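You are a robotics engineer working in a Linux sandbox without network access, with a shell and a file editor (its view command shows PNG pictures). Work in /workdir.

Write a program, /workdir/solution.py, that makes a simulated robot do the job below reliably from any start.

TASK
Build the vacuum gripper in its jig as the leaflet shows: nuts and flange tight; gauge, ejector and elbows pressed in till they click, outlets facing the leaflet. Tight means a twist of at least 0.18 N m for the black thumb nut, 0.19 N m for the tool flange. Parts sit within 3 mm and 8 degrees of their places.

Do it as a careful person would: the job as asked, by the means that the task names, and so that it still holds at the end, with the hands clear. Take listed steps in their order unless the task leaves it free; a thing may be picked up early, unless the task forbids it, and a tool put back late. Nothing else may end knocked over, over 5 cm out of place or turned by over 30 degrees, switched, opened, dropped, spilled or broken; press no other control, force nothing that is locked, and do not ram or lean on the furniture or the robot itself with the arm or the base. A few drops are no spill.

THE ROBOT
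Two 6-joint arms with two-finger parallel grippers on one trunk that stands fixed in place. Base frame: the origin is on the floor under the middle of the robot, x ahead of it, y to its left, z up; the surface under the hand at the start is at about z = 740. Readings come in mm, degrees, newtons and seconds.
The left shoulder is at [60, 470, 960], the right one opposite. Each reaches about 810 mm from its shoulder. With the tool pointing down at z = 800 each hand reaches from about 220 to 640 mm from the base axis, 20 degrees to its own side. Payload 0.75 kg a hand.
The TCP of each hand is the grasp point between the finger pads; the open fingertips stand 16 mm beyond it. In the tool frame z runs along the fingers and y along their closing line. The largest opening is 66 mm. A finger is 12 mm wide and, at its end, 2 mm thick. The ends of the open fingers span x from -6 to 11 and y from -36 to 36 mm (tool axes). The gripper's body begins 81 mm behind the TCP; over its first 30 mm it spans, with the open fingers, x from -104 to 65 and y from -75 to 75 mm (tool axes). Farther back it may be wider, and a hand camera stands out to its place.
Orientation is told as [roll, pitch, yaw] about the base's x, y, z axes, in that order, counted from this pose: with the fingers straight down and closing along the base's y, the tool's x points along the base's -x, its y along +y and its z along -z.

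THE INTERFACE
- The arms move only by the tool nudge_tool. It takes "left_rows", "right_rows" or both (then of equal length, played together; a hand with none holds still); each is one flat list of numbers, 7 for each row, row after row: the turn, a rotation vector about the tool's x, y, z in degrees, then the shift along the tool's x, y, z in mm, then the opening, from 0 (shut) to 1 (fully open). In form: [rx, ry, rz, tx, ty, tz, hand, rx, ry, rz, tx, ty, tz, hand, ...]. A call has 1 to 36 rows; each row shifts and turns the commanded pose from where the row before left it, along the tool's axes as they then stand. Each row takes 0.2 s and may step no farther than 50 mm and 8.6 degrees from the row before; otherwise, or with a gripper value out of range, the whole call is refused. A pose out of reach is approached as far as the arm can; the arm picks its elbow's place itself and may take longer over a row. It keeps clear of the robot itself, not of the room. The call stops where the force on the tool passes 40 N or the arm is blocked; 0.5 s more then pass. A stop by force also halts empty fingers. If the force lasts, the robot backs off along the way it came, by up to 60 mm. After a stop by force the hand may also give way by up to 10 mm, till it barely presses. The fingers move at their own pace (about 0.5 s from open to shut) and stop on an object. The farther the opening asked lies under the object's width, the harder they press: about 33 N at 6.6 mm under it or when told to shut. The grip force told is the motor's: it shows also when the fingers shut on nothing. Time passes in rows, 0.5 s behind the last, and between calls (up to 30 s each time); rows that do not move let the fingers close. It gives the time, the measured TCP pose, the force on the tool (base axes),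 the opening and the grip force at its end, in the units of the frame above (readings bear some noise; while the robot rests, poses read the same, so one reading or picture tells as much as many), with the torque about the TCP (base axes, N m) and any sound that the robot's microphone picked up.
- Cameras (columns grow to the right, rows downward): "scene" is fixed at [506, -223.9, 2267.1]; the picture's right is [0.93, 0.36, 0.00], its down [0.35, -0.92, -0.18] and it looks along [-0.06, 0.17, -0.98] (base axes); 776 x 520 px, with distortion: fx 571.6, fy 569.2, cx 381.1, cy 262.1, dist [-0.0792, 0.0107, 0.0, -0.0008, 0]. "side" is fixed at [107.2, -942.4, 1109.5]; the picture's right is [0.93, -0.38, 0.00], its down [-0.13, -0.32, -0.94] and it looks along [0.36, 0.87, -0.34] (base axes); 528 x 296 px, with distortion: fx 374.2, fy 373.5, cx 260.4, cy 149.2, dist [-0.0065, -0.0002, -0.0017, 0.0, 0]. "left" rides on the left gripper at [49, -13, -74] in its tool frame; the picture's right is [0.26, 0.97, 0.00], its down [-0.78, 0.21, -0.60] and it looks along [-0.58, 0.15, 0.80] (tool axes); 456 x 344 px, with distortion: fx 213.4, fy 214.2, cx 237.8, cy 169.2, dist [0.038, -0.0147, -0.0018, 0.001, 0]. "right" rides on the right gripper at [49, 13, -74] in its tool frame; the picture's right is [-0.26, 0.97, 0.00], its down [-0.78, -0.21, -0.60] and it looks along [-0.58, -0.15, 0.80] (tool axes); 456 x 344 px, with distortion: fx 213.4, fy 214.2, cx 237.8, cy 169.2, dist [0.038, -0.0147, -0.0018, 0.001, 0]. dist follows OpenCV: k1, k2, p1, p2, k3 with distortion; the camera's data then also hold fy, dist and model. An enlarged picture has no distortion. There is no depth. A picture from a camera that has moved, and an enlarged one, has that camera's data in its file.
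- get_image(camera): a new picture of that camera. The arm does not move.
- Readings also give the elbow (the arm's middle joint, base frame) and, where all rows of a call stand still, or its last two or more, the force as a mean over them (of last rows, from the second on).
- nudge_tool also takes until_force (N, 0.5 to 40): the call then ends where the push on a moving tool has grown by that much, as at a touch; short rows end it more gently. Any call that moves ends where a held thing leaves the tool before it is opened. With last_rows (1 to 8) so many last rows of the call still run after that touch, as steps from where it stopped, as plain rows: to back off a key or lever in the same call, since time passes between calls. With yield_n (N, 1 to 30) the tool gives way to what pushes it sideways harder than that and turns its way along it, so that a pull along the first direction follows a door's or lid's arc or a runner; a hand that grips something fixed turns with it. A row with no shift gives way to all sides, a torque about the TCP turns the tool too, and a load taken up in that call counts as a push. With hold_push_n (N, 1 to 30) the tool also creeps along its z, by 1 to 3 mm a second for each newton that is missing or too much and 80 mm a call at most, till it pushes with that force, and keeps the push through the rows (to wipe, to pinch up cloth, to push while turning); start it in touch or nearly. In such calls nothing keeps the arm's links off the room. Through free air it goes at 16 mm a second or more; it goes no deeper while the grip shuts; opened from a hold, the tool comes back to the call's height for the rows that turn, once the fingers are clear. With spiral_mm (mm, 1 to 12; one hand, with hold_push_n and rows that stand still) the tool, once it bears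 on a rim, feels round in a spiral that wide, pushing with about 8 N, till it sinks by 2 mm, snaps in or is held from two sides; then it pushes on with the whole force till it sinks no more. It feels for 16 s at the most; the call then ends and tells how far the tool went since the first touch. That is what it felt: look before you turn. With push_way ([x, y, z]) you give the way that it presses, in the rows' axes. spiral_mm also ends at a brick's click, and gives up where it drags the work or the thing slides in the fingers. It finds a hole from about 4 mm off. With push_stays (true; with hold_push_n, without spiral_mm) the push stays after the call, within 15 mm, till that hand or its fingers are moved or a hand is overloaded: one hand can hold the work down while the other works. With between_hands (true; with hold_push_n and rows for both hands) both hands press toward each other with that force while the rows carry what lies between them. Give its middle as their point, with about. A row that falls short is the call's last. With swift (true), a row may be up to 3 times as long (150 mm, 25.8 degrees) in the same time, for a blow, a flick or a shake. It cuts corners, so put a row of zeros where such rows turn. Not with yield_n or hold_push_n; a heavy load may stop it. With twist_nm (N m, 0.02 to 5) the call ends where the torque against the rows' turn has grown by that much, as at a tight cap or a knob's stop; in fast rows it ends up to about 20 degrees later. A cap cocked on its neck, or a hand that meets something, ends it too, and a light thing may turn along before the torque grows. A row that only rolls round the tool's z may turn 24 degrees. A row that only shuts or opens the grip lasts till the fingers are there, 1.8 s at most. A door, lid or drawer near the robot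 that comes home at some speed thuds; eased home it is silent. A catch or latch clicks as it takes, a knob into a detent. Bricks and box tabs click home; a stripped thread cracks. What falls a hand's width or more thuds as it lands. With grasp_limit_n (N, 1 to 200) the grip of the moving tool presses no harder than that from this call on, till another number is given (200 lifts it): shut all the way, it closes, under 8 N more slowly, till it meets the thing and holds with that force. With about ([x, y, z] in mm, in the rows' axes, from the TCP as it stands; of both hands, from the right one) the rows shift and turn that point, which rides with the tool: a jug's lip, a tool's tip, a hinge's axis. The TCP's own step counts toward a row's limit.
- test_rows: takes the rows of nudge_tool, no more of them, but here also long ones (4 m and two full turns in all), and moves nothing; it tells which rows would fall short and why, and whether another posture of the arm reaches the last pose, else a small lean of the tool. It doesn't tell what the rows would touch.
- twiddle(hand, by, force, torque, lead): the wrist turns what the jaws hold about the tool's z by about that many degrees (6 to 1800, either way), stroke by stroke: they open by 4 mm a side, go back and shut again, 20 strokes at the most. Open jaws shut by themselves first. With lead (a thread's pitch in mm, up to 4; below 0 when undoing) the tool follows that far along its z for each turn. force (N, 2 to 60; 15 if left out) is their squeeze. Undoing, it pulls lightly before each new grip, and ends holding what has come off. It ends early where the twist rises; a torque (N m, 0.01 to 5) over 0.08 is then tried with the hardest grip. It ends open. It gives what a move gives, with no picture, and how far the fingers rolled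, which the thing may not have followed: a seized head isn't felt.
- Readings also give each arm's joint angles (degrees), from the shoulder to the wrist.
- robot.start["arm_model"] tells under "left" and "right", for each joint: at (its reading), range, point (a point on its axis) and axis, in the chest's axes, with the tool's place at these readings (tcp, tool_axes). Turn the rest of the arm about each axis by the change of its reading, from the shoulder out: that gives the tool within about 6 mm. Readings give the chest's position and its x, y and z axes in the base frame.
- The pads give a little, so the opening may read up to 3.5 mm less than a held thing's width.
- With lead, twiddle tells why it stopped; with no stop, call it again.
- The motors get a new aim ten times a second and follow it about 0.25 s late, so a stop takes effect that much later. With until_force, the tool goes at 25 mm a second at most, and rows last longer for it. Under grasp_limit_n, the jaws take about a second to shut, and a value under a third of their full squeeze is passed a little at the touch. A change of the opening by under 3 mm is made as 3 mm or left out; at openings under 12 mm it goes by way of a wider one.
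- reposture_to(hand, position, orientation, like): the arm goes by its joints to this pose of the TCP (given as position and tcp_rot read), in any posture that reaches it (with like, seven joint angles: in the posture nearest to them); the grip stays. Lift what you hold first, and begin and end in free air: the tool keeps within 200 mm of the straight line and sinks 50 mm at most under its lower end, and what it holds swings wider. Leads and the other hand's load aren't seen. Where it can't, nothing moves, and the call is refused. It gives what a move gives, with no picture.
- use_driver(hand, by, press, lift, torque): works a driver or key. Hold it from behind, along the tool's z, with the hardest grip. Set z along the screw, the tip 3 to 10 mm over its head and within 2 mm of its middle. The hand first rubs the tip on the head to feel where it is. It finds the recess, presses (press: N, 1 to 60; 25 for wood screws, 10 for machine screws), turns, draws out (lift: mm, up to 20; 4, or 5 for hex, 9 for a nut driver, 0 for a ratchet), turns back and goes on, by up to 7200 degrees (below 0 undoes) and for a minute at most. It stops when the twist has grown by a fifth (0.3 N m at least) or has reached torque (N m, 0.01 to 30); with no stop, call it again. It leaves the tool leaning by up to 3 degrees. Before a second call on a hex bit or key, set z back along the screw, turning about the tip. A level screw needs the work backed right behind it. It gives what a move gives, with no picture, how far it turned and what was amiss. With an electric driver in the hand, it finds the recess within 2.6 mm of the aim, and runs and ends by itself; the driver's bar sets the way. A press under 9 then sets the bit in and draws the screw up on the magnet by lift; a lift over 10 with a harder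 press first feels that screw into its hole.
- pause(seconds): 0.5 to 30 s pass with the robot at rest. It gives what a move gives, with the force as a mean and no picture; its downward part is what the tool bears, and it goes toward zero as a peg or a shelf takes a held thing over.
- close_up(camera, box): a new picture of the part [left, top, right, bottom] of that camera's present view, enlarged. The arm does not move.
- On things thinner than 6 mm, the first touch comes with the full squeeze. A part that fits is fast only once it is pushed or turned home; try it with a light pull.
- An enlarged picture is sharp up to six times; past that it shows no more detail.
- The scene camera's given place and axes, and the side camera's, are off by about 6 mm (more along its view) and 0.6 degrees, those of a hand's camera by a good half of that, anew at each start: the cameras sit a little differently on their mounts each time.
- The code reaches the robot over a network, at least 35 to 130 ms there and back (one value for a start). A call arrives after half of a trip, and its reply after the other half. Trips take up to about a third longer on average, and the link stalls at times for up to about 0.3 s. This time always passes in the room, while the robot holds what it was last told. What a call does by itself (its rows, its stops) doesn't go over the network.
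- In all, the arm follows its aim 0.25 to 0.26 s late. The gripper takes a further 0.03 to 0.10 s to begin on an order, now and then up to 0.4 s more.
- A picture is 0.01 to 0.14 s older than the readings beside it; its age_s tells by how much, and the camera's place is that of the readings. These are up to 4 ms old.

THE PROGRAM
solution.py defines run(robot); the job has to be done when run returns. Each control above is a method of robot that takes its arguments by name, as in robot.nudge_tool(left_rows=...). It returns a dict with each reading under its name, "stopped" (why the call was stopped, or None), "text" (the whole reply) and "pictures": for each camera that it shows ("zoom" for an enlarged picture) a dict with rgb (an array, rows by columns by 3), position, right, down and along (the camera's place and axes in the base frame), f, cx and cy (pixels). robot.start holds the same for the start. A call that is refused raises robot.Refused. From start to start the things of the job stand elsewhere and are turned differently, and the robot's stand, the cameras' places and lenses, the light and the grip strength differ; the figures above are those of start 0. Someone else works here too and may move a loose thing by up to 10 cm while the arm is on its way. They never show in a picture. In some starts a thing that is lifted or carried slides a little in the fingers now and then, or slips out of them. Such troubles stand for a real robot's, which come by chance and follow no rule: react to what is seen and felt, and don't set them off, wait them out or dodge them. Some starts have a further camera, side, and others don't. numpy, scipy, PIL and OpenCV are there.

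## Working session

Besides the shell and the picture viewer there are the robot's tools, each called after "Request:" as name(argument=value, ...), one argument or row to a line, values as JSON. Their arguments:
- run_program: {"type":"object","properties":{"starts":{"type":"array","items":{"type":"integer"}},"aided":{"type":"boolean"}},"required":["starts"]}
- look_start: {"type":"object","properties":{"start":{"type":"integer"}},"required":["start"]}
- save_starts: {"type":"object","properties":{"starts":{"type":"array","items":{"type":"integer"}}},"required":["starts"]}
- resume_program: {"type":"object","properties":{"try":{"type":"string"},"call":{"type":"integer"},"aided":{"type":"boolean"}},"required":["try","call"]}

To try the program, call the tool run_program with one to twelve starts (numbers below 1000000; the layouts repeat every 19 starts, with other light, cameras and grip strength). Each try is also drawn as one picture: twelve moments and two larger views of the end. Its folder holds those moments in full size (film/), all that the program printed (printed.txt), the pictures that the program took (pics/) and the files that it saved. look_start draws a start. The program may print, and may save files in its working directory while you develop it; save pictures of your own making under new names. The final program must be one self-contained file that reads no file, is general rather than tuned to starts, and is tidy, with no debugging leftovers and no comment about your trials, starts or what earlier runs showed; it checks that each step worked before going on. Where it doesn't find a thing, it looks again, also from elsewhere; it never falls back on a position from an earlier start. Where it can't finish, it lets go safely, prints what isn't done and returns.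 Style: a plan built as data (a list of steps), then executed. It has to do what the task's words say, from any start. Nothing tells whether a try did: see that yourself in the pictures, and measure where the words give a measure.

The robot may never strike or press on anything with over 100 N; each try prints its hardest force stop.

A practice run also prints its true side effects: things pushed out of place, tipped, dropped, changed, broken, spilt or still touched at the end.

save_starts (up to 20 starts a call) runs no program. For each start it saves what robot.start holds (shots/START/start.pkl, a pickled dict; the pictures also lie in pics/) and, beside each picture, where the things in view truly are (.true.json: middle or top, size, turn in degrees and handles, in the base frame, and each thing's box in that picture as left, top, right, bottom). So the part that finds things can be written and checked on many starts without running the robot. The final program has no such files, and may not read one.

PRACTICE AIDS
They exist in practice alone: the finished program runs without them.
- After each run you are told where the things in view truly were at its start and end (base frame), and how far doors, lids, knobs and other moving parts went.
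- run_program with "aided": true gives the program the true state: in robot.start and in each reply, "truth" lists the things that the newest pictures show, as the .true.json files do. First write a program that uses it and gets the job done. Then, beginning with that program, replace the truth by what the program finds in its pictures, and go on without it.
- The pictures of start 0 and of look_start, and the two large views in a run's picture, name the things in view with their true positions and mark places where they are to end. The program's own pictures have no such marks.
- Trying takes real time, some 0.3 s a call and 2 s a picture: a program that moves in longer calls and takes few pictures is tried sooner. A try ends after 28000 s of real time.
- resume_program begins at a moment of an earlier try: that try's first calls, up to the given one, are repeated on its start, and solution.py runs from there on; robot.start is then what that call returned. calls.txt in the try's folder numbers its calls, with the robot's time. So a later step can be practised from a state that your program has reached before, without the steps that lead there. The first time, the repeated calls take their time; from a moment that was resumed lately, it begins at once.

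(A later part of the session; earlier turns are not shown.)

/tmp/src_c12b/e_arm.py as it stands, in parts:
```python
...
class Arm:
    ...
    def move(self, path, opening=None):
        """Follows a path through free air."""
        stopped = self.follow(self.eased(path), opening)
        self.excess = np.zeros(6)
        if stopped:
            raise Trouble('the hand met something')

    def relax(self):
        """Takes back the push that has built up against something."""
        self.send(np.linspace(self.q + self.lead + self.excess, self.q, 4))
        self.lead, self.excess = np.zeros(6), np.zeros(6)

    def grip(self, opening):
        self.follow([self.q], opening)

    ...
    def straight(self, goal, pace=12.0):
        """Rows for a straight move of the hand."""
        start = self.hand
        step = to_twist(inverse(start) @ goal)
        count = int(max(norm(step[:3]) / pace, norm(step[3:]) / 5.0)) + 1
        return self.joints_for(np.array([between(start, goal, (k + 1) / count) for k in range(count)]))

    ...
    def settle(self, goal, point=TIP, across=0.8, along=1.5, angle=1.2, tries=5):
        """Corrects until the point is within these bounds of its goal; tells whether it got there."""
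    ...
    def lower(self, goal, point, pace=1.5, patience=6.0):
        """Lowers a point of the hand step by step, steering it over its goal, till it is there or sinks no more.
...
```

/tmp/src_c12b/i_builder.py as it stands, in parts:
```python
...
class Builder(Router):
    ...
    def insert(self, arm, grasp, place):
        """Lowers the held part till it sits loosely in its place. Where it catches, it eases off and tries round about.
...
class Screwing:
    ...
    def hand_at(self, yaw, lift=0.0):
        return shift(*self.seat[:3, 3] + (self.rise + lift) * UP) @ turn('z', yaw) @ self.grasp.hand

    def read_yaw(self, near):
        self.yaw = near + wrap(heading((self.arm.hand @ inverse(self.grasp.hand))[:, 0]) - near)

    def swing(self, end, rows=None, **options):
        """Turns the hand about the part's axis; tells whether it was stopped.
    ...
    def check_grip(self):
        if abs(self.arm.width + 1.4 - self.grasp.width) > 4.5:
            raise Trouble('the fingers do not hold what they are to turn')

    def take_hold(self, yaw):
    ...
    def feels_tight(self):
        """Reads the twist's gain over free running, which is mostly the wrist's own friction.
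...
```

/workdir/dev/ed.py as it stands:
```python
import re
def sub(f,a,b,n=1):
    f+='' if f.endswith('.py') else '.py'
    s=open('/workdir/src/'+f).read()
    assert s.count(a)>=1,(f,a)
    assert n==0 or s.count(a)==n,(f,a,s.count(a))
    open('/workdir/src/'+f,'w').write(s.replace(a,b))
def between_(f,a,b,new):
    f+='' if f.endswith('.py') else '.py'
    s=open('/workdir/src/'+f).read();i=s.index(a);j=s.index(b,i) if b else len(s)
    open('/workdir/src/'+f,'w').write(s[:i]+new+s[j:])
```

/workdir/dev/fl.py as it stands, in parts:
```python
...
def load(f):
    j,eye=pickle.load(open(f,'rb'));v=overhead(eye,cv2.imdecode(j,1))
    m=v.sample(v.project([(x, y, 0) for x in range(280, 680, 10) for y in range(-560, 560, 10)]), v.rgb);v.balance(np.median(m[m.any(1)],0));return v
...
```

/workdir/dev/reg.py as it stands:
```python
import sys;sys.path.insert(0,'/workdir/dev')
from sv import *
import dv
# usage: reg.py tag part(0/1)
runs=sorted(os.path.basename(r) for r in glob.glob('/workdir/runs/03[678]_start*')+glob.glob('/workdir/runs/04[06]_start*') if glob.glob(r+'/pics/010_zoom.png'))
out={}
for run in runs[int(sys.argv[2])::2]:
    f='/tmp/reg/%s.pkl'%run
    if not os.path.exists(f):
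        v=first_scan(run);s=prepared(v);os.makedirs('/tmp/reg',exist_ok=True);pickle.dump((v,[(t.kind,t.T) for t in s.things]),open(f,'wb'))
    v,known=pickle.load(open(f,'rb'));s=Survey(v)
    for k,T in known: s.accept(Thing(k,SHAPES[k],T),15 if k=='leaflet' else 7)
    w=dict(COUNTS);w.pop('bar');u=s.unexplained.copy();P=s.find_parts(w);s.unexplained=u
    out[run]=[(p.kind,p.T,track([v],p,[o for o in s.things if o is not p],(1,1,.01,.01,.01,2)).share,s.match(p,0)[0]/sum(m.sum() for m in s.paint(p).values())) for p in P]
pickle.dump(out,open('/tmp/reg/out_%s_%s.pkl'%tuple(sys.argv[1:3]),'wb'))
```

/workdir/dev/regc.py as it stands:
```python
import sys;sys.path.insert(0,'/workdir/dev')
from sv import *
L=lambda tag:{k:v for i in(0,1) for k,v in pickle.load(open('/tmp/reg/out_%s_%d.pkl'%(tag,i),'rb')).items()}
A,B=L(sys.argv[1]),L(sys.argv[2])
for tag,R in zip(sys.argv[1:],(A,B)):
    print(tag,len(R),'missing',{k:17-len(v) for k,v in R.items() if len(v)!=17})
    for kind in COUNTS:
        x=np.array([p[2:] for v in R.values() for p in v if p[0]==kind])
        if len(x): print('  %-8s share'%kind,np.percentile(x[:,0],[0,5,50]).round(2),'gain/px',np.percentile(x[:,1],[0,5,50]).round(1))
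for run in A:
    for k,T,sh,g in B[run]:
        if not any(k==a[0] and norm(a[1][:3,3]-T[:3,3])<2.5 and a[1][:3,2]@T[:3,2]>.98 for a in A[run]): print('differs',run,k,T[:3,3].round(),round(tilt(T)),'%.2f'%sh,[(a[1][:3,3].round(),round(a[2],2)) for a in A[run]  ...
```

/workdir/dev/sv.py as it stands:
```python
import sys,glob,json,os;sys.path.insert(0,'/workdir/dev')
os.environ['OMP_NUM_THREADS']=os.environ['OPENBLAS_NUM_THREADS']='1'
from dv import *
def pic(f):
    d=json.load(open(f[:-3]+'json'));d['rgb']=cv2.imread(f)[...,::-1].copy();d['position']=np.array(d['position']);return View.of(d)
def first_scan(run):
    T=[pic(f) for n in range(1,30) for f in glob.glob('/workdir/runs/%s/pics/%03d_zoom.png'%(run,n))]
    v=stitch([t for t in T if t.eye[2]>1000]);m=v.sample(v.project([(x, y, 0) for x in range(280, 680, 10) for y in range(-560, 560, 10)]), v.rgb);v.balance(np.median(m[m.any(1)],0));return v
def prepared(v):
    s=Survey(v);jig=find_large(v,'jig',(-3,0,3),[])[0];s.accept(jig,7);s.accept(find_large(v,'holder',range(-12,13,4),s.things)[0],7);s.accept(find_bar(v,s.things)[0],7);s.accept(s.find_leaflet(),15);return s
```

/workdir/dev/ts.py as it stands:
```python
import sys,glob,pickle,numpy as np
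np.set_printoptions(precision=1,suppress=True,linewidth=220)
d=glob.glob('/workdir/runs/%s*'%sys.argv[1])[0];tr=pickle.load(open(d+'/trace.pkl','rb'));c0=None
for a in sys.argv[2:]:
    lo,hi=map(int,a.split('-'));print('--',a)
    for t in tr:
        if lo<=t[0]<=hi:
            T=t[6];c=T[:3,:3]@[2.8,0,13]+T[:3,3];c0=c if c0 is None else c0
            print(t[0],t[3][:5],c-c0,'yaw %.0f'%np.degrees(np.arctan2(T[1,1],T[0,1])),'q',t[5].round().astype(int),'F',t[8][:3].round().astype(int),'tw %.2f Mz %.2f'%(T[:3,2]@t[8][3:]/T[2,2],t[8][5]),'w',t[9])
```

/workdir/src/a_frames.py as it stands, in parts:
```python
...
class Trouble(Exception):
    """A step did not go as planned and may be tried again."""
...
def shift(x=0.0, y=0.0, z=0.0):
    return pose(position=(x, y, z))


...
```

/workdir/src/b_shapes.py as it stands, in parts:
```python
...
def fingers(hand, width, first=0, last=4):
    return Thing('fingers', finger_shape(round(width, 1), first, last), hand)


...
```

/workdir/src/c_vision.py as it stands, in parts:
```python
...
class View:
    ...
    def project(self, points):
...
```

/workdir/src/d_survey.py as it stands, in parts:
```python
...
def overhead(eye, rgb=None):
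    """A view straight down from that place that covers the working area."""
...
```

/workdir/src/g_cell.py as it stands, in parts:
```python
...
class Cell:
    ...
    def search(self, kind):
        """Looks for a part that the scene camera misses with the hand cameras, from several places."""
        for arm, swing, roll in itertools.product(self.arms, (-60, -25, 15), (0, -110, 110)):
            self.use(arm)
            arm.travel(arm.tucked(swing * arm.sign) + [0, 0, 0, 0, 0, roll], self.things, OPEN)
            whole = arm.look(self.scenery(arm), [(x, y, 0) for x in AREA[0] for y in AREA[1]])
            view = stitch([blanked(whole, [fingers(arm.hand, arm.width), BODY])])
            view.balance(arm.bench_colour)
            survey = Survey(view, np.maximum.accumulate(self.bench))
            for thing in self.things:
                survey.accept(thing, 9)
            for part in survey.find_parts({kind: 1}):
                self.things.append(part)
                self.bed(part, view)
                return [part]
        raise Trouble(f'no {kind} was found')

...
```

```bash
cd /workdir; cat dev/rig2.py; cat runs/046_start241/printed.txt | tail -n 30
```

```text
import os
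os.environ['OMP_NUM_THREADS']=os.environ['OPENBLAS_NUM_THREADS']='1'
"""dev harness: logs, overlays, checkpoints."""
import dv, traceback, os, functools
from dv import *
LOG=open('out.txt','w');SHEET=[];RB=[None];VERB=set()
def log(*a): print(*a,file=LOG,flush=True)
class Proxy:
    def __init__(s,robot): s._r=robot;s.start=robot.start;s.Refused=robot.Refused;s.calls=0;s.t=0;s.tr=[];RB[0]=s
    def __getattr__(s,n):
        f=getattr(s._r,n)
        def g(**k):
            r=f(**k);s.calls+=1;s.t=r.get('t',s.t);s.last=r
            extra=[l for l in r['text'].splitlines() if not l.startswith(('t:','left_','right_','chest','left joints','right joints','stops so far'))] if n not in('get_image','close_up') else []
            if extra: log('    [%d %s]'%(s.calls,n),' | '.join(extra)[:200])
            return r
        return g
def pic(im,txt):
    os.makedirs('ov',exist_ok=True);cv2.imwrite('ov/%d.jpg'%len(SHEET),label(im,'%d %s'%(len(SHEET),txt))[...,::-1]);SHEET.append(0)
_track=dv.track;REC=[True];LAST=[]
def rtrack(views,thing,others,*a,**k):
    f=_track(views,thing,others,*a,**k)
    if REC[0]:
        t=thing.at(f.T);c=a[1][:3,3] if thing.kind=='work' else thing.middle;d=to_twist(shift(*-c)@f.T@inverse(thing.T)@shift(*c))
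        log('    #%d %s %s %.2f n%d'%(len(SHEET),sys._getframe(1).f_code.co_name,thing.kind,f.share,f.count),d.round(1))
        pic(show(views[0],[t],others),'%s %.2f'%(thing.kind,f.share))
        if 'views' in VERB or f.share<.55: pickle.dump((views[0].rgb,{k:v for k,v in views[0].__dict__.items() if k not in('rgb','tones')},(thing.kind,thing.T),[(o.kind,o.T) for o in others],a,k),open('ov/%d.pkl'%(len(SHEET)-1),'wb'))
    return f
dv.track=rtrack
def wrap_(cls,name,before=None,after=None,quiet=False):
    f=getattr(cls,name)
    @functools.wraps(f)
    def g(s,*a,**k):
        if before: before(s,*a,**k)
        old=REC[0];REC[0]=old and not quiet
        try: r=f(s,*a,**k)
        finally: REC[0]=old
        if after: after(s,r,*a,**k)
        return r
    setattr(cls,name,g)
wrap_(Cell,'search',after=lambda s,r,k:log('  search',k,r[0].middle,tilt(r[0].T)),quiet=True)
_st=dv.stitch
def rst(tiles):
    v=_st(tiles)
    if len(tiles)==1: pickle.dump((cv2.imencode('.jpg',v.rgb,[1,97])[1],v.eye),open('hscan%d.pkl'%RB[0].calls,'wb'))
    return v
dv.stitch=rst
def lean(h): return round(180-tilt(h))
def fm(a): return 'F%s M%s w%.1f'%(np.array(a.force),np.array(a.moment),a.width)
def surveyed(s,r): log('  survey c%d'%RB[0].calls,' '.join('%s(%d,%d%s)'%(t.kind[:3],*t.middle[:2],'/%d'%tilt(t.T) if tilt(t.T)>3 else '') for t in s.besides(*s.placed.values())))
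wrap_(Cell,'survey',after=surveyed,quiet=True)
_scan=dv.scan
def rscan(robot):
    v=_scan(robot);pickle.dump((cv2.imencode('.jpg',v.rgb,[1,97])[1],v.eye),open('scan%d.pkl'%RB[0].calls,'wb'));return v
dv.scan=rscan
wrap_(Cell,'calibrate',after=lambda s,r,a:log('  cal',a.side,len(a.sightings),a.errors.round(1)),quiet=True)
wrap_(Builder,'transfer',before=lambda s,p,h:log('  hop c%d %s %s g%d lean %d/%d from %s to %s yaw %d'%(RB[0].calls,p.kind,h.arm.side,GRASPS[p.kind].index(h.grasp),lean(h.start@h.grasp.hand),lean(h.end@h.grasp.hand),h.start[:3,3].round(),h.end[:3,3].round(),heading(h.end[:,0]))))
wrap_(Builder,'pull',before=lambda s,p,h:log('  pull',h.arm.side,lean(h.start@h.grasp.hand),h.start[:3,3].round(),h.end[:3,3].round()))
wrap_(Cell,'inspect',after=lambda s,r,a,g:log('    held',to_twist(g.hand@a.load.T).round(1),'w%.1f'%a.width))
def lowered(a,r,goal,pt,*x):
    if sys._getframe(2).f_code.co_name!='take_hold' or 'screw' in VERB: log('    lower c%d n%d %s left %.1f'%(RB[0].calls,RB[0].calls-a.c0,sys._getframe(2).f_code.co_name,r),a.miss(goal,pt).round(1),fm(a))
wrap_(Arm,'lower',before=lambda a,*x:setattr(a,'c0',RB[0].calls),after=lowered)
def sent(a,r,cmds,**k):
    RB[0].tr.append((RB[0].calls,a.side,sys._getframe(2).f_code.co_name,sys._getframe(3).f_code.co_name,np.array(cmds[-1])-cmds[0],a.q,a.hand,a.hand@a.load.T if a.load else None,np.r_[a.force,a.moment],a.width))
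wrap_(Arm,'send',after=sent)
wrap_(Arm,'press',before=lambda a,*x:setattr(a,'c0',RB[0].calls),after=lambda a,r,*x:log('    press c%d n%d'%(RB[0].calls,RB[0].calls-a.c0),a.clicked,'Fz',[round(t[8][2]) for t in RB[0].tr if t[0]>a.c0]))
def preswing(s,*a,**k): s.y0=s.yaw
def swung(s,r,end,*a,**k):
    if k: s.__dict__.setdefault("lg",[]).append("%d%s:%.2f"%(s.y0-s.yaw,"s" if r else "",s.arm.moment[2]))
    elif s.arm.opening==0: s.__dict__.setdefault('lg',[]).append("%.2f"%s.arm.moment[2])
wrap_(Screwing,'swing',before=preswing,after=swung)
_srun=Screwing.run
def srun(s,first,last):
    try: return _srun(s,first,last)
    finally: log('    screw',s.arm.side,lean(s.grasp.hand),first-last,'togo %d free %.2f'%(s.to_go,np.median(s.free_twists)),' '.join(s.__dict__.get('lg',[])[-14:]))
Screwing.run=srun
def save(b,name):
    rb=b.robot;b.robot=None
    for a in b.arms: a.robot=None
    pickle.dump((b,rb.calls),open(name+'.pkl','wb'));b.robot=rb
    for a in b.arms: a.robot=rb
PRE={};_perform=dv.perform;STOP=[None];T0=time.time()
class Halt(Exception): pass
def rperform(b,step):
    i=PLAN.index(step);pickle.dump(RB[0].tr,open('trace.pkl','wb'));save(b,'ck%d'%i)
    if i==STOP[0]: raise Halt
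    if i in PRE: PRE[i](b)
    log('STEP %d %s  call %d t %.0f real %.0f cpu %.0f'%(i,step,RB[0].calls,RB[0].t,time.time()-T0,time.process_time()));return _perform(b,step)
dv.perform=rperform
def rprint(*a):
    e=sys.exc_info()[2];where=[f.name for f in traceback.extract_tb(e) if 'src' in f.filename][-3:] if e else ''
    print(*a);log('!!!',*a,where,'call',RB[0].calls)
dv.print=rprint
def main(robot,resume=None,stop=None,fix=None):
    robot=Proxy(robot);STOP[0]=stop
    try:
        if resume:
            b,robot.calls=pickle.load(open('/workdir/runs/%s/ck%d.pkl'%resume,'rb'));b.robot=robot
            for a in b.arms: a.robot=robot
            robot.start=pickle.load(open('/workdir/runs/%s/start.pkl'%resume[0],'rb'))
        else: b=Builder(robot)
        pickle.dump(robot.start,open('start.pkl','wb'))
        if fix: fix(b)
        work(b,PLAN[resume[1] if resume else 0:])
    except Halt: pass
    except Exception: log(traceback.format_exc());print('EXC')
    pickle.dump(robot.tr,open('trace.pkl','wb'));log('END call %d t %.0f real %.0f'%(robot.calls,robot.t,time.time()-T0))
DROPS={};CUR=[None];DONE=set()
def which(robot):
    import glob
    for f in glob.glob('/workdir/shots/*/start.pkl'):
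        n=int(f.split('/')[-2])
        if n in DROPS and np.allclose(pickle.load(open(f,'rb'))['pictures']['scene']['position'],robot.start['pictures']['scene']['position']): return n
_bring=Builder.bring
def dbring(s,arm,grasp,goal,height):
    if 'n' not in DROPS: DROPS['n']=which(RB[0])
    i=CUR[0]
    if i in DROPS.get(DROPS['n'],()) and i not in DONE:
        DONE.add(i);rows=np.random.default_rng(i+DROPS['n']).integers(1,7)
        def mv(path,opening=None):
            del arm.move;arm.follow(path[:rows]);log('  DROP',arm.load.kind,'from',(arm.hand@arm.load.T)[:3,3].round(),'call',RB[0].calls)
            arm.grip(min(arm.width+20,OPEN));arm.grip(0);raise Trouble('dropped')
        arm.move=mv
    return _bring(s,arm,grasp,goal,height)
Builder.bring=dbring
_rp=dv.perform
def dperform(b,step): CUR[0]=PLAN.index(step);return _rp(b,step)
dv.perform=dperform
TOPPLE={}
def topple(b,kind,angles):
    for angle in angles:
        p=b.loose(kind)[0];things=b.besides(p);obst=things+b.foreseen(PLACINGS)+b.lanes()
        spots=[np.array([x,y,0.]) for x in range(280,560,32) for y in range(-400,401,45)]
        spots=[s for s in spots if clearance(s[None]+6*UP,np.array([30.]),obst,70.)>30]
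        places=[shift(*s)@turn('z',yaw)@resting(kind,angle)[0] for s in spots for yaw in range(0,360,30)]
        hops=find_route(Stations(kind,[p.T],b.arms,things),Stations(kind,places,b.arms,things))[0]
        log('  TOPPLE',kind,angle,len(hops))
        if hops: hops[0].last=False;b.transfer(p,hops[0])
        b.survey()
def toppling(b):
    DROPS.update({k:DROPS.get(k,()) for k in TOPPLE});DROPS['n']=which(RB[0])
    for kind,angles in TOPPLE.get(DROPS['n'],()):
        try: topple(b,kind,angles)
        except Trouble as e: log('  TOPPLE trouble',e);b.recover()
PRE[2]=toppling
tighten the nut at +135 mm: the fingers do not hold what they are to turn
The vacuum gripper is built.
```

```bash
cd /workdir; grep -n -B8 -A6 '!!!' runs/046_start241/out.txt | cut -c1-220
```

```text
256-    #114 locate work 0.93 n125 [ 1.1  0.   0.1 -0.1  0.2 -0.2]
257-    lower c1515 n14 insert left 8.7 [-0.1 -0.1 -8.7  0.4 -0.2 -0.2] F[-4.1  3.1  9.5] M[ 0.33  0.34 -0.07] w26.2
258-    #115 locate work 0.95 n131 [ 1.4 -0.  -0.  -0.1  0.2 -0.4]
259-    #116 examine nut 0.87 n217 [-1.2  0.1  1.7 -0.  -0.4  0. ]
260-STEP 18 tighten the nut at +135 mm  call 1520 t 2400 real 2843 cpu 52
261-    #117 locate work 0.94 n96 [ 0.8 -0.2  0.5 -0.3 -0.5 -0.6]
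262-    [1576 nudge_tool] stopped in row 1 (left hand): the force on the tool passed its limit at 40 N (the readings are from after the stop); the commanded pose is now the measured one
263-    screw left 0 295.0 togo 684 free 0.12 235:0.10 59:0.12 235:0.16 59:0.12 235:0.10 59:0.08 235:0.09 59:0.15 235:0.13 59:0.12
264:!!! tighten the nut at +135 mm: the fingers do not hold what they are to turn ['run', 'take_hold', 'check_grip'] call 1579
265-  survey c1599 jig(532,-1) hol(554,-347) lea(794,-5) gau(430,-193) eje(693,-339/89) fla(697,-403) elb(390,-135/89) elb(436,-463/89)
266-    #118 locate work 0.74 n85 [-3.7 -0.7  1.5  0.2 -0.7  0.4]
267-    screw left 0 295.0 togo -77 free 0.14 0.15 0.17 0.19 0.20 0.17 0.14 0.16 0.19 0.20 0.26 0.32 0.27 0.44 0.44
268-    #119 locate work 0.84 n91 [ 0.   0.4 -0.2 -0.2 -0.5 -0.1]
269-    #120 locate work 0.86 n90 [-0.1  0.5 -0.1 -0.2 -0.5 -0.2]
270-    #121 examine nut 0.86 n218 [-1.1  0.7  2.1  0.2 -0.2  0. ]
--
450-    #212 inspect elbow 0.55 n144 [-0.4  0.5  0.6  0.7  1.7  0.8]
451-    #213 inspect elbow 0.49 n142 [-0.4  0.   0.3  0.1 -0.7  0.3]
452-    held [-1.7  0.3  1.2 -0.   1.1  0.7] w16.4
453-    [2513 nudge_tool] heard: snap
454-    press c2514 n11 True Fz [5, 8, 8, 13, 14, 13, 16, 20, 22, 21, -2]
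455-    #214 locate work 0.89 n84 [ 0.  -0.1 -0.4  0.4  0.4  0.1]
456-    #215 examine elbow 0.95 n164 [ 0.1 -0.   0.2 -0.4  0.   0.3]
457-STEP 29 stand back  call 2519 t 3796 real 4397 cpu 85
458:!!! The vacuum gripper is built.  call 2520
459-END call 2520 t 3803 real 4401
```

```bash
cd /workdir; python3 dev/ts.py 046_start241 1552-1580; python3 - <<'E'
import pickle,glob,numpy as np
# how many calls does take_hold use, and the largest downward force
for d in sorted(glob.glob('/workdir/runs/046_start*')):
    tr=pickle.load(open(d+'/trace.pkl','rb'))
    groups=[];cur=None
    for t in tr:
        if t[3] in('lower','settle') :
            cur=(cur or [])+[t]
        else:
            if cur and t[3]=='grip' and cur[0][3]=='lower' and prev=='swing': groups.append(cur)
            cur=None;prev=t[3]
    if groups: print(d[-3:],len(groups),'calls',np.percentile([len(g) for g in groups],[50,90,100]),'maxF',np.percentile([max(t[8][2] for t in g) for g in groups],[50,90,97,100]).round())
E
```

```text
-- 1552-1580
1552 swing [0. 0. 0.] yaw -35 q [-38  64  33   5  84  90] F [-11   7  -3] tw 0.09 Mz 0.09 w 26.9
1553 swing [ 0.6 -2.2 -0.7] yaw -95 q [-38  64  33   5  84 149] F [ 5 -4  1] tw 0.15 Mz 0.15 w 26.9
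1554 grip [ 1.1 -2.9 -0.7] yaw -95 q [-38  64  33   5  83 150] F [ 5 -3 -2] tw 0.13 Mz 0.13 w 39.9
1555 swing [-2.1 -4.8  3.2] yaw 140 q [-38  64  33   5  84 -86] F [ 9 -5  0] tw -0.05 Mz -0.05 w 39.9
1556 swing [-2.4 -6.4 -5.2] yaw -161 q [ -38   65   33    5   83 -145] F [ 7 -5  1] tw -0.06 Mz -0.06 w 39.9
1557 settl [-1.2 -5.3 -2.1] yaw -160 q [ -38   65   33    5   83 -146] F [-1  1 -5] tw -0.11 Mz -0.11 w 39.9
1558 settl [ 0.8 -5.7 -0.7] yaw -160 q [ -38   64   33    6   83 -146] F [ 3 -2 -4] tw 0.09 Mz 0.09 w 39.9
1559 grip [ 1.4 -6.9  0.5] yaw -160 q [ -38   64   33    6   83 -146] F [ 8 -6  0] tw -0.01 Mz -0.01 w 26.2
1560 swing [ 3.  -1.3  4.5] yaw -36 q [-38  64  32   6  84  89] F [ 7 -5 -2] tw 0.13 Mz 0.13 w 26.2
1561 swing [ 4.8 -3.7  4.1] yaw -95 q [-38  64  33   6  83 149] F [ 13 -10   0] tw 0.12 Mz 0.12 w 26.2
1562 grip [ 4.7 -4.2  4. ] yaw -95 q [-38  64  33   6  83 149] F [ 4 -4 -2] tw 0.10 Mz 0.10 w 39.2
1563 swing [ 1.  -7.   7.7] yaw 140 q [-38  64  32   6  83 -86] F [ 7 -5 -1] tw -0.10 Mz -0.10 w 39.2
1564 swing [ 6.  -1.6  7. ] yaw -160 q [ -38   64   32    6   84 -145] F [ 7 -4  7] tw -0.19 Mz -0.19 w 39.2
1565 lower [ 5.5 -2.2  6.8] yaw -159 q [ -38   64   32    6   84 -146] F [-3  4  3] tw -0.04 Mz -0.04 w 38.8
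1566 lower [ 4.9 -2.8  6.3] yaw -159 q [ -38   64   32    5   84 -146] F [-3  6  5] tw -0.06 Mz -0.06 w 38.8
1567 lower [ 4.7 -3.3  6.2] yaw -159 q [ -37   64   33    5   83 -146] F [-2  4  8] tw 0.06 Mz 0.06 w 38.8
1568 lower [ 4.8 -3.4  6.1] yaw -160 q [ -38   64   32    5   83 -146] F [ 2  2 11] tw 0.07 Mz 0.07 w 38.8
1569 settl [ 4.8 -3.4  6.1] yaw -160 q [ -38   64   32    5   83 -146] F [ 6  1 15] tw 0.01 Mz 0.01 w 38.8
1570 settl [ 4.9 -3.8  6. ] yaw -160 q [ -38   64   33    5   83 -146] F [ 8  1 20] tw 0.05 Mz 0.04 w 38.8
1571 settl [ 4.9 -3.8  6. ] yaw -160 q [ -38   64   33    5   83 -146] F [ 0  8 22] tw -0.14 Mz -0.15 w 38.5
1572 settl [ 5.1 -3.9  6. ] yaw -160 q [ -38   64   33    5   83 -146] F [-2  9 26] tw -0.01 Mz -0.02 w 38.5
1573 settl [ 5.1 -3.9  6. ] yaw -160 q [ -38   64   32    5   83 -146] F [-9 16 28] tw -0.13 Mz -0.14 w 38.5
1574 settl [ 5.1 -3.9  6. ] yaw -160 q [ -38   64   32    5   83 -146] F [-9 16 31] tw -0.07 Mz -0.08 w 38.5
1575 settl [ 5.1 -4.   6. ] yaw -160 q [ -38   64   32    5   83 -146] F [ 6  7 38] tw -0.17 Mz -0.18 w 38.1
1576 settl [ 5.3 -3.8  6.2] yaw -160 q [ -38   64   32    5   83 -146] F [1 1 1] tw 0.01 Mz 0.01 w 39.2
1577 settl [ 5.5 -3.6  6.3] yaw -160 q [ -37   64   32    5   83 -146] F [ 2 -1  5] tw 0.07 Mz 0.07 w 39.2
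1578 settl [ 5.6 -3.6  6.2] yaw -160 q [ -38   64   32    5   83 -146] F [0 0 7] tw -0.07 Mz -0.07 w 39.2
1579 grip [ 4.  -6.8  7.6] yaw -160 q [ -38   64   32    6   83 -146] F [2 0 7] tw -0.06 Mz -0.06 w 0.0
1580 free_ [ 9.  -4.9 16.4] yaw -160 q [ -38   63   32    6   83 -146] F [10 -8 -1] tw 0.01 Mz 0.01 w 0.0
229 28 calls [3.5 5.  6. ] maxF [2. 3. 3. 3.]
231 20 calls [3.  5.1 7. ] maxF [2. 3. 3. 3.]
233 13 calls [3.  6.6 7. ] maxF [3. 3. 3. 3.]
234 52 calls [ 3.  7. 12.] maxF [2. 3. 3. 3.]
235 26 calls [2.  5.5 7. ] maxF [2. 3. 3. 4.]
236 15 calls [3. 5. 7.] maxF [2. 3. 3. 3.]
237 39 calls [ 3.  8. 12.] maxF [2. 3. 3. 4.]
239 50 calls [ 3.  5. 10.] maxF [2. 3. 3. 4.]
241 66 calls [ 3.  8. 16.] maxF [ 2.  3.  3. 38.]
243 35 calls [3. 6. 8.] maxF [2. 3. 3. 3.]
244 24 calls [ 3.  6. 10.] maxF [2. 2. 3. 3.]
```

```bash
cd /workdir; python3 - <<'E'
import sys;sys.path.insert(0,'dev')
from ed import *
between_('i_builder',"    def take_hold(self, yaw):","    def feels_tight(self):",'''    def take_hold(self, yaw):
        """Turns the open hand back and shuts it on the part. Fingers that have landed on top of it are lifted and aimed anew."""
        arm = self.arm
        self.swing(yaw)
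        arm.excess = np.zeros(6)
        for _ in range(3):
            if arm.lower(self.hand_at(yaw, 0.5), self.centre, 3.0) < 3:
                break
            arm.relax()
            arm.move(arm.straight(shift(z=5) @ arm.hand, 6))
            arm.settle(self.hand_at(yaw, 11), self.centre, across=1.0, along=2.5)
        else:
            raise Trouble('the fingers do not get round what they are to turn')
        arm.settle(self.hand_at(yaw), self.centre, across=1.0, along=1.7, angle=2.0, tries=10)
        arm.grip(0)
        self.check_grip()
        self.read_yaw(yaw)

''')
E
python3 - <<'E'
import pickle,glob,numpy as np
# height difference between the end of lower and the grip that follows, in take_hold
out=[]
for d in sorted(glob.glob('/workdir/runs/046_start*'))+sorted(glob.glob('/workdir/runs/045_start*')):
    try: tr=pickle.load(open(d+'/trace.pkl','rb'))
    except Exception: continue
    cur=None;prev=None
    for t in tr:
        if t[3] in('lower','settle') : cur=(cur or [])+[t]
        else:
            if cur and t[3]=='grip' and cur[0][3]=='lower' and prev=='swing':
                l=[c for c in cur if c[3]=='lower'][-1]
                z=lambda c:(c[6][:3,:3]@[2.8,0,13]+c[6][:3,3])[2]
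                out.append((z(l)-z(cur[-1]),max(c[8][2] for c in cur),d[-3:],l[0]))
            cur=None;prev=t[3]
out.sort(reverse=True);print(len(out),[(round(a,1),round(b),c,d) for a,b,c,d in out[:10]])
out.sort(key=lambda o:-o[1]);print([(round(a,1),round(b),c,d) for a,b,c,d in out[:10]])
E
cat /tmp/r0.txt /tmp/r1.txt; ls /tmp/reg/out*; pgrep -af reg.py
```

```text
368 [(np.float64(2.3), 1, '234', 1002), (np.float64(2.3), 1, '237', 803), (np.float64(2.0), 2, '235', 760), (np.float64(2.0), 2, '229', 910), (np.float64(2.0), 2, '234', 729), (np.float64(1.9), 3, '234', 1099), (np.float64(1.8), 3, '229', 1184), (np.float64(1.5), 2, '241', 814), (np.float64(1.5), 2, '237', 761), (np.float64(1.5), 1, '237', 832)]
[(np.float64(-0.1), 38, '241', 1568), (np.float64(0.0), 4, '239', 658), (np.float64(0.7), 4, '237', 1572), (np.float64(0.2), 4, '241', 1877), (np.float64(0.0), 4, '235', 963), (np.float64(0.8), 3, '229', 948), (np.float64(0.0), 3, '241', 1171), (np.float64(0.0), 3, '234', 1388), (np.float64(0.0), 3, '236', 905), (np.float64(-1.3), 3, '234', 1492)]
/tmp/reg/out_n1_0.pkl
/tmp/reg/out_n1_1.pkl
/tmp/reg/out_n2_0.pkl
/tmp/reg/out_n2_1.pkl
/tmp/reg/out_old_0.pkl
/tmp/reg/out_old_1.pkl
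```

```bash
cd /workdir; cat dev/stub.sh; cat solution.py; grep -n "STEP [0-3] " runs/046_start233/out.txt; cat dev/build.py; cat dev/dv.py | head -20
```

```text
#!/bin/bash
# usage: stub.sh 'args of main'
cat > /workdir/solution.py <<F
import sys; sys.path.insert(0,'/workdir/dev')
from rig2 import *
$2
def run(robot): main(robot$1)
F
import sys; sys.path.insert(0,'/workdir/dev')
from rig2 import *
TOPPLE.update({228:[('flange',(67,)),('plunger',(90,))],229:[('flange',(67,140))],231:[('gauge',(90,160)),('spring',(90,))],235:[('flange',(67,140)),('nut',(90,))]})
def run(robot): main(robot)
1:STEP 0 look round  call 0 t 0 real 0 cpu 1
5:STEP 1 make room  call 57 t 134 real 156 cpu 27
19:STEP 2 place the plunger at -45 mm  call 84 t 175 real 193 cpu 33
33:STEP 3 place the plunger at +45 mm  call 129 t 223 real 227 cpu 34
import glob
s='\n\n'.join(open(f).read().strip('\n')+'\n' for f in sorted(glob.glob('/workdir/src/*.py')))
open('/workdir/solution.py','w').write(s);print(len(s.splitlines()),'lines')
import sys, glob, pickle, time
sys.path.insert(0,'/workdir/dev')
for _f in sorted(glob.glob('/workdir/src/*.py')): exec(compile(open(_f).read(),_f,'exec'))
from plt import grid, panel
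np.set_printoptions(precision=2,suppress=True,linewidth=200)
def show(view,things,others=(),k=1.,crop=None,dots=True):
    im=view.rgb
    x0=y0=0
    if crop is not None:
        c=view.project(crop[0]);r=crop[1]*view.scale(np.array(crop[0]));x0,y0=c-r;k=crop[2]/(2*r)
        im=cv2.warpAffine(im,np.array([[k,0,(.5-x0)*k-.5],[0,k,(.5-y0)*k-.5]]),(crop[2],crop[2]),flags=cv2.INTER_CUBIC)
    else: im=cv2.resize(im,None,fx=k,fy=k,interpolation=cv2.INTER_CUBIC if k>=1 else cv2.INTER_AREA)
    im=np.ascontiguousarray(im)
    for t in things:
        line=outline(view,t,[o for o in list(things)+list(others) if o is not t])
        if not len(line.points): continue
        off,ok=match_edges(view,line,2.)
        for (u,v),g in zip(line.pixels,ok&(abs(off)<1.2)):
            cv2.circle(im,(int(round(((u-x0+.5)*k-.5)*4)),int(round(((v-y0+.5)*k-.5)*4))),3,(0,255,0) if g else (255,0,0),-1,cv2.LINE_AA,2)
    return im
```

```bash
cd /workdir; cp -r src /tmp/src_c13a; bash dev/stub.sh ",resume=('046_start233',1),stop=1,fix=fix" "def fix(b):
    b.survey()
    for kind,key in (('nut',lambda t:t.T[0,3]),('flange',lambda t:0),('elbow',lambda t:-t.T[1,3])):
        p=min(b.loose(kind),key=key);b.things.remove(p);log('  removed',kind,p.middle)
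        try: b.search(kind)
        except Trouble as e: log('  not found',e);b.things.append(p)
    b.use(None)"; cat solution.py
```

```text
import sys; sys.path.insert(0,'/workdir/dev')
from rig2 import *
def fix(b):
    b.survey()
    for kind,key in (('nut',lambda t:t.T[0,3]),('flange',lambda t:0),('elbow',lambda t:-t.T[1,3])):
        p=min(b.loose(kind),key=key);b.things.remove(p);log('  removed',kind,p.middle)
        try: b.search(kind)
        except Trouble as e: log('  not found',e);b.things.append(p)
    b.use(None)
def run(robot): main(robot,resume=('046_start233',1),stop=1,fix=fix)
```

Request:
resume_program(
  try="046_start233",
  call=57,
)

```text
start 233: the program ran to its end; ended at 348 s after 67 calls; force stops 0; side effects: none; picture: runs/047_start233/film.png
truly, at the start (base frame, mm): suction plunger middle [283.0, 239.0, 788.0], turned -52.0 degrees; blue spring middle [289.0, 323.0, 756.0], turned 28.0 degrees; suction plunger middle [383.0, 595.0, 788.0], turned 169.0 degrees; blue spring middle [359.0, 417.0, 756.0], turned 149.0 degrees; suction plunger middle [260.0, 464.0, 788.0], turned -9.0 degrees; blue spring middle [363.0, 473.0, 756.0], turned -12.0 degrees; suction plunger middle [548.0, 345.0, 788.0], turned -101.0 degrees; blue spring middle [243.0, 625.0, 756.0], turned -121.0 degrees; vacuum bar middle [440.0, 157.0, 750.0], turned 93.0 degrees; black thumb nut middle [209.0, -87.0, 747.0], turned -36.0 degrees; black thumb nut middle [539.0, -217.0, 747.0], turned -16.0 degrees; black thumb nut middle [272.0, -176.0, 747.0], turned 167.0 degrees; black thumb nut middle [203.0, -254.0, 747.0], turned -51.0 degrees; tool flange middle [225.0, 137.0, 766.0], turned 38.0 degrees; vacuum gauge middle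 [315.0, -77.0, 763.0], turned -79.0 degrees; vacuum ejector middle [232.0, 18.0, 750.0], turned 23.0 degrees
truly, at the end (base frame, mm): suction plunger middle [283.0, 239.0, 788.0], turned -52.0 degrees; blue spring middle [289.0, 323.0, 756.0], turned 28.0 degrees; suction plunger middle [383.0, 595.0, 788.0], turned 169.0 degrees; blue spring middle [359.0, 417.0, 756.0], turned 149.0 degrees; suction plunger middle [260.0, 464.0, 788.0], turned -9.0 degrees; blue spring middle [363.0, 473.0, 756.0], turned -12.0 degrees; suction plunger middle [548.0, 345.0, 788.0], turned -101.0 degrees; blue spring middle [243.0, 625.0, 756.0], turned -121.0 degrees; vacuum bar middle [440.0, 157.0, 750.0], turned 93.0 degrees; black thumb nut middle [209.0, -87.0, 747.0], turned -36.0 degrees; black thumb nut middle [539.0, -217.0, 747.0], turned -16.0 degrees; black thumb nut middle [272.0, -176.0, 747.0], turned 167.0 degrees; black thumb nut middle [203.0, -254.0, 747.0], turned -51.0 degrees; tool flange middle [225.0, 137.0, 766.0], turned 38.0 degrees; vacuum gauge middle [315.0, -77.0, 763.0], turned -79.0 degrees; vacuum ejector middle [232.0, 18.0, 750.0], turned 23.0 degrees
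```

```bash
cd /workdir; cat runs/047_start233/out.txt | cut -c1-400; cat runs/047_start233/printed.txt; ls runs/047_start233; cat /tmp/r0.txt /tmp/r1.txt; pgrep -af reg.py; ls /tmp/reg/out*
```

```text
  survey c67 jig(361,142) hol(384,-203) bar(430,148) lea(704,13) plu(376,586) plu(253,457) plu(539,335) plu(275,232) gau(305,-84) fla(217,130) nut(527,-226) eje(222,11/89) spr(352,410) spr(238,618) elb(498,-348/90) elb(563,54/90) spr(282,316) nut(261,-183) spr(357,465) nut(192,-260) nut(199,-93)
  removed nut [ 192.57 -260.93    7.08]
  not found no nut was found
  removed flange [217.07 130.86  26.  ]
  search flange [217.28 130.18  26.  ] 9.780833276301743e-05
  removed elbow [563.23  54.81   8.94]
  search elbow [566.46  56.     8.94] 89.9998173960938
END call 124 t 348 real 213
calls.txt
ck1.pkl
film
film.png
hscan101.pkl
hscan103.pkl
hscan106.pkl
hscan108.pkl
hscan110.pkl
hscan113.pkl
hscan118.pkl
hscan120.pkl
hscan122.pkl
hscan70.pkl
hscan72.pkl
hscan75.pkl
hscan77.pkl
hscan79.pkl
hscan82.pkl
hscan84.pkl
hscan86.pkl
hscan89.pkl
hscan94.pkl
hscan96.pkl
hscan99.pkl
out.txt
pics
printed.txt
scan67.pkl
solution.py
start.pkl
trace.pkl
/tmp/reg/out_n1_0.pkl
/tmp/reg/out_n1_1.pkl
/tmp/reg/out_n2_0.pkl
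/tmp/reg/out_n2_1.pkl
/tmp/reg/out_old_0.pkl
/tmp/reg/out_old_1.pkl
```

```bash
cd /workdir; python3 - <<'E'
import sys;sys.path.insert(0,'dev')
from dv import *
import glob,re
fs=sorted(glob.glob('runs/047_start233/hscan*.pkl'),key=lambda f:int(re.findall(r'hscan(\d+)',f)[0]))[:18]
ims=[]
for f in fs[9:]:
    j,eye=pickle.load(open(f,'rb'));rgb=cv2.imdecode(j,1);v=overhead(eye,rgb)
    p=v.project(np.array([192.,-260,7]));im=rgb.copy();cv2.circle(im,tuple(int(x) for x in p),50,(255,0,0),4)
    ims.append(cv2.resize(im,None,fx=.22,fy=.22,interpolation=cv2.INTER_AREA))
cv2.imwrite('/tmp/a.png',np.vstack([np.hstack(ims[i:i+3]) for i in (0,3,6)])[...,::-1])
E
```

```text
(no output)
```

View /tmp/a.png

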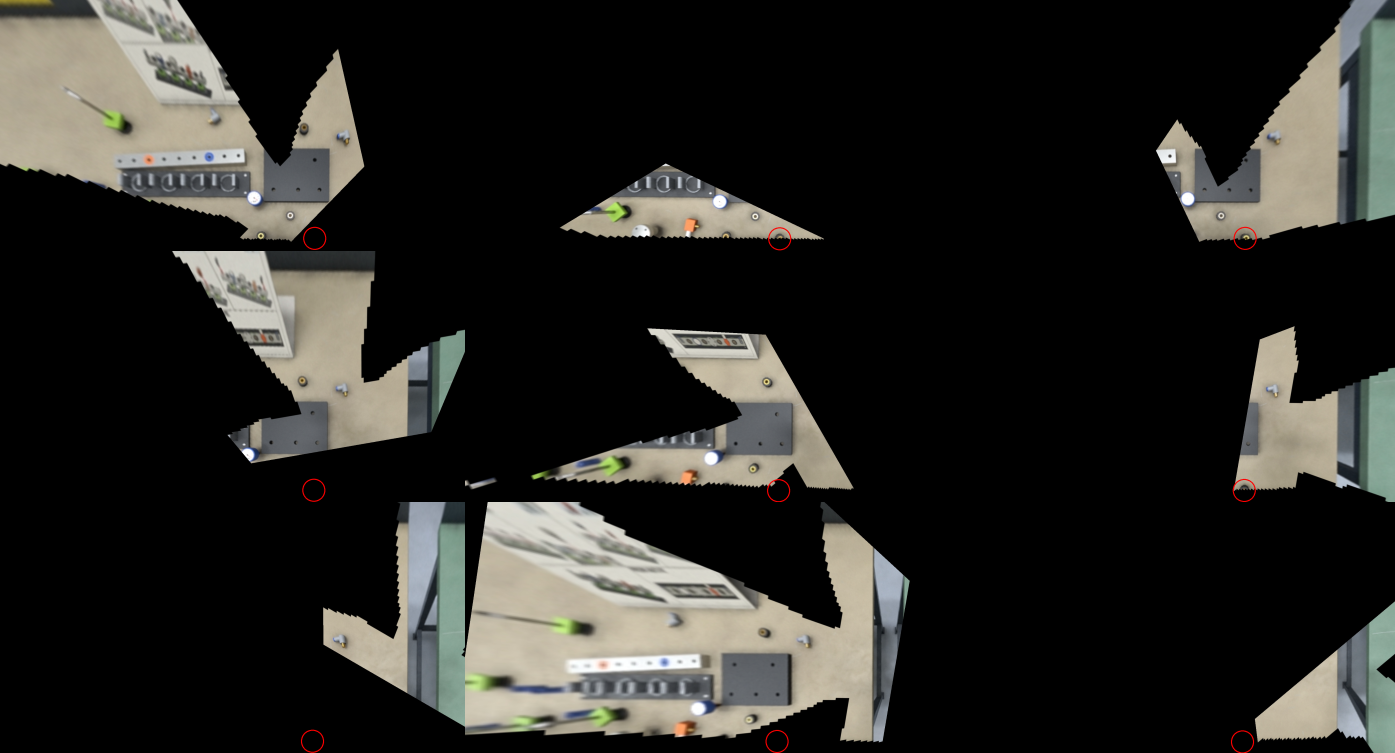

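```bash
cd /workdir; python3 - <<'E'
import sys;sys.path.insert(0,'dev')
from dv import *
b,c=pickle.load(open('runs/047_start233/ck1.pkl','rb'));print(b.near_edge)
E
grep -n -A14 "def search" /tmp/src_c12b/g_cell.py; grep -n near_edge src/*.py
```

```text
187.0
116:    def search(self, kind):
117-        """Looks for a part that the scene camera misses with the hand cameras, from several places."""
118-        for arm, swing in itertools.product(self.arms, (-60, -35, -10, 20)):
119-            self.use(arm)
120-            arm.travel(arm.tucked(swing * arm.sign), self.things, OPEN)
121-            whole = arm.look(self.scenery(arm), [(x, y, 0) for x in AREA[0] for y in AREA[1]])
122-            view = stitch([blanked(whole, [fingers(arm.hand, arm.width)])])
123-            survey = Survey(view, self.bench)
124-            for thing in self.things:
125-                survey.accept(thing, 9)
126-            for part in survey.find_parts({kind: 1}):
127-                self.things.append(part)
128-                self.bed(part, view)
129-                return [part]
130-        raise Trouble(f'no {kind} was found')
src/g_cell.py:59:        self.jig, self.bench, self.near_edge = None, None, AREA[0][0]
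src/g_cell.py:105:        self.near_edge = AREA[0][1] - 2 * GRAIN * np.flatnonzero(self.bench.any(1))[-1]
src/h_routes.py:33:        spots = [np.array([x, y, 0.0]) for x in range(230, 620, 32) for y in range(-450, 451, 45) if x > self.near_edge + 55]
src/h_routes.py:40:                      if gap_between(part.at(T), things, 16) > 15 and carry(T, shape.corners)[:, 0].min() > self.near_edge]
```

```bash
cd /workdir; python3 - <<'E'
import sys;sys.path.insert(0,'dev')
from ed import *
sub('g_cell',"[fingers(arm.hand, arm.width), BODY]","[fingers(arm.hand, arm.width), BODY.at(shift(-20))]")
E
bash dev/stub.sh ",resume=('046_start233',1),stop=1,fix=fix" "def fix(b):
    b.survey()
    for kind,key in (('nut',lambda t:t.T[0,3]),('spring',lambda t:t.T[0,3])):
        p=min(b.loose(kind),key=key);b.things.remove(p);log('  removed',kind,p.middle)
        try: b.search(kind)
        except Trouble as e: log('  not found',e);b.things.append(p)
    try: b.search('nut')
    except Trouble as e: log('  none, as it should be',e)
    b.use(None)"
```

```text
(no output)
```

Request:
resume_program(
  try="046_start233",
  call=57,
)

```text
start 233: the program ran to its end; ended at 366 s after 73 calls; force stops 0; side effects: none; picture: runs/048_start233/film.png
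truly, at the start (base frame, mm): suction plunger middle [283.0, 239.0, 788.0], turned -52.0 degrees; blue spring middle [289.0, 323.0, 756.0], turned 28.0 degrees; suction plunger middle [383.0, 595.0, 788.0], turned 169.0 degrees; blue spring middle [359.0, 417.0, 756.0], turned 149.0 degrees; suction plunger middle [260.0, 464.0, 788.0], turned -9.0 degrees; blue spring middle [363.0, 473.0, 756.0], turned -12.0 degrees; suction plunger middle [548.0, 345.0, 788.0], turned -101.0 degrees; blue spring middle [243.0, 625.0, 756.0], turned -121.0 degrees; vacuum bar middle [440.0, 157.0, 750.0], turned 93.0 degrees; black thumb nut middle [209.0, -87.0, 747.0], turned -36.0 degrees; black thumb nut middle [539.0, -217.0, 747.0], turned -16.0 degrees; black thumb nut middle [272.0, -176.0, 747.0], turned 167.0 degrees; black thumb nut middle [203.0, -254.0, 747.0], turned -51.0 degrees; tool flange middle [225.0, 137.0, 766.0], turned 38.0 degrees; vacuum gauge middle [315.0, -77.0, 763.0], turned -79.0 degrees; vacuum ejector middle [232.0, 18.0, 750.0], turned 23.0 degrees
truly, at the end (base frame, mm): suction plunger middle [283.0, 239.0, 788.0], turned -52.0 degrees; blue spring middle [289.0, 323.0, 756.0], turned 28.0 degrees; suction plunger middle [383.0, 595.0, 788.0], turned 169.0 degrees; blue spring middle [359.0, 417.0, 756.0], turned 149.0 degrees; suction plunger middle [260.0, 464.0, 788.0], turned -9.0 degrees; blue spring middle [363.0, 473.0, 756.0], turned -12.0 degrees; suction plunger middle [548.0, 345.0, 788.0], turned -101.0 degrees; blue spring middle [243.0, 625.0, 756.0], turned -121.0 degrees; vacuum bar middle [440.0, 157.0, 750.0], turned 93.0 degrees; black thumb nut middle [209.0, -87.0, 747.0], turned -36.0 degrees; black thumb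 nut middle [539.0, -217.0, 747.0], turned -16.0 degrees; black thumb nut middle [272.0, -176.0, 747.0], turned 167.0 degrees; black thumb nut middle [203.0, -254.0, 747.0], turned -51.0 degrees; tool flange middle [225.0, 137.0, 766.0], turned 38.0 degrees; vacuum gauge middle [315.0, -77.0, 763.0], turned -79.0 degrees; vacuum ejector middle [232.0, 18.0, 750.0], turned 23.0 degrees
```

```bash
cd /workdir; cat runs/048_start233/out.txt | cut -c1-200; cat /tmp/r0.txt /tmp/r1.txt; pgrep -af reg.py; ls /tmp/reg/out*
```

```text
  survey c67 jig(361,142) hol(384,-203) bar(430,148) lea(704,13) plu(376,586) plu(539,335) plu(253,457) plu(275,232) gau(305,-84) fla(217,130) nut(527,-226) eje(222,11/89) spr(238,618) spr(352,410) el
  removed nut [ 192.56 -260.93    7.08]
  search nut [ 194.54 -259.93    7.07] 9.843236309079895e-05
  removed spring [238.46 618.34  14.27]
  search spring [235.89 618.42  14.27] 9.875766245853473e-05
  search nut [236.42 655.66  13.66] 90.00011261107745
END call 130 t 366 real 206
/tmp/reg/out_n1_0.pkl
/tmp/reg/out_n1_1.pkl
/tmp/reg/out_n2_0.pkl
/tmp/reg/out_n2_1.pkl
/tmp/reg/out_n3_0.pkl
/tmp/reg/out_n3_1.pkl
/tmp/reg/out_old_0.pkl
/tmp/reg/out_old_1.pkl
```

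```bash
cd /workdir; sed -i 's/^for run in A:/for run in set(A)\&set(B):/' dev/regc.py; python3 dev/regc.py n2 n3; python3 - <<'E'
import sys;sys.path.insert(0,'dev')
from dv import *
import glob,re
fs=sorted(glob.glob('runs/048_start233/hscan*.pkl'),key=lambda f:int(re.findall(r'hscan(\d+)',f)[0]))
print(len(fs))
j,eye=pickle.load(open(fs[-1],'rb'));rgb=cv2.imdecode(j,1);v=overhead(eye,rgb)
p=v.project(np.array([236.,655,13]));im=rgb.copy();cv2.circle(im,tuple(int(x) for x in p),40,(255,0,0),2)
cv2.imwrite('/tmp/a.png',im[600:,:900][...,::-1])
E
```

```text
n2 60 missing {'040_start138': 1, '044_start138': 1, '037_start138': 1}
  plunger  share [0.7  0.82 0.93] gain/px [12.9 13.3 15.6]
  spring   share [0.83 0.86 0.94] gain/px [11.6 13.1 15.4]
  nut      share [0.82 0.86 0.95] gain/px [ 2.1  4.7 10.2]
  flange   share [0.51 0.7  0.77] gain/px [ 0.8  3.8 12.9]
  gauge    share [0.57 0.63 1.  ] gain/px [11.4 11.8 16.5]
  ejector  share [0.68 0.72 0.9 ] gain/px [ 7.4  9.7 14.8]
  elbow    share [0.48 0.57 0.73] gain/px [ 8.1 10.6 15. ]
n3 60 missing {'040_start138': 1, '046_start228': 1, '037_start138': 1}
  plunger  share [0.71 0.85 0.93] gain/px [12.9 13.8 15.7]
  spring   share [0.82 0.86 0.94] gain/px [11.3 12.8 15.4]
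  nut      share [0.8  0.86 0.95] gain/px [ 2.5  5.  10. ]
  flange   share [0.51 0.69 0.78] gain/px [ 0.8  3.9 13.3]
  gauge    share [0.57 0.64 1.  ] gain/px [11.4 12.3 16.5]
  ejector  share [0.69 0.81 0.9 ] gain/px [ 7.4  9.5 14.8]
  elbow    share [0.48 0.59 0.73] gain/px [ 8.1 10.6 15. ]
25
```

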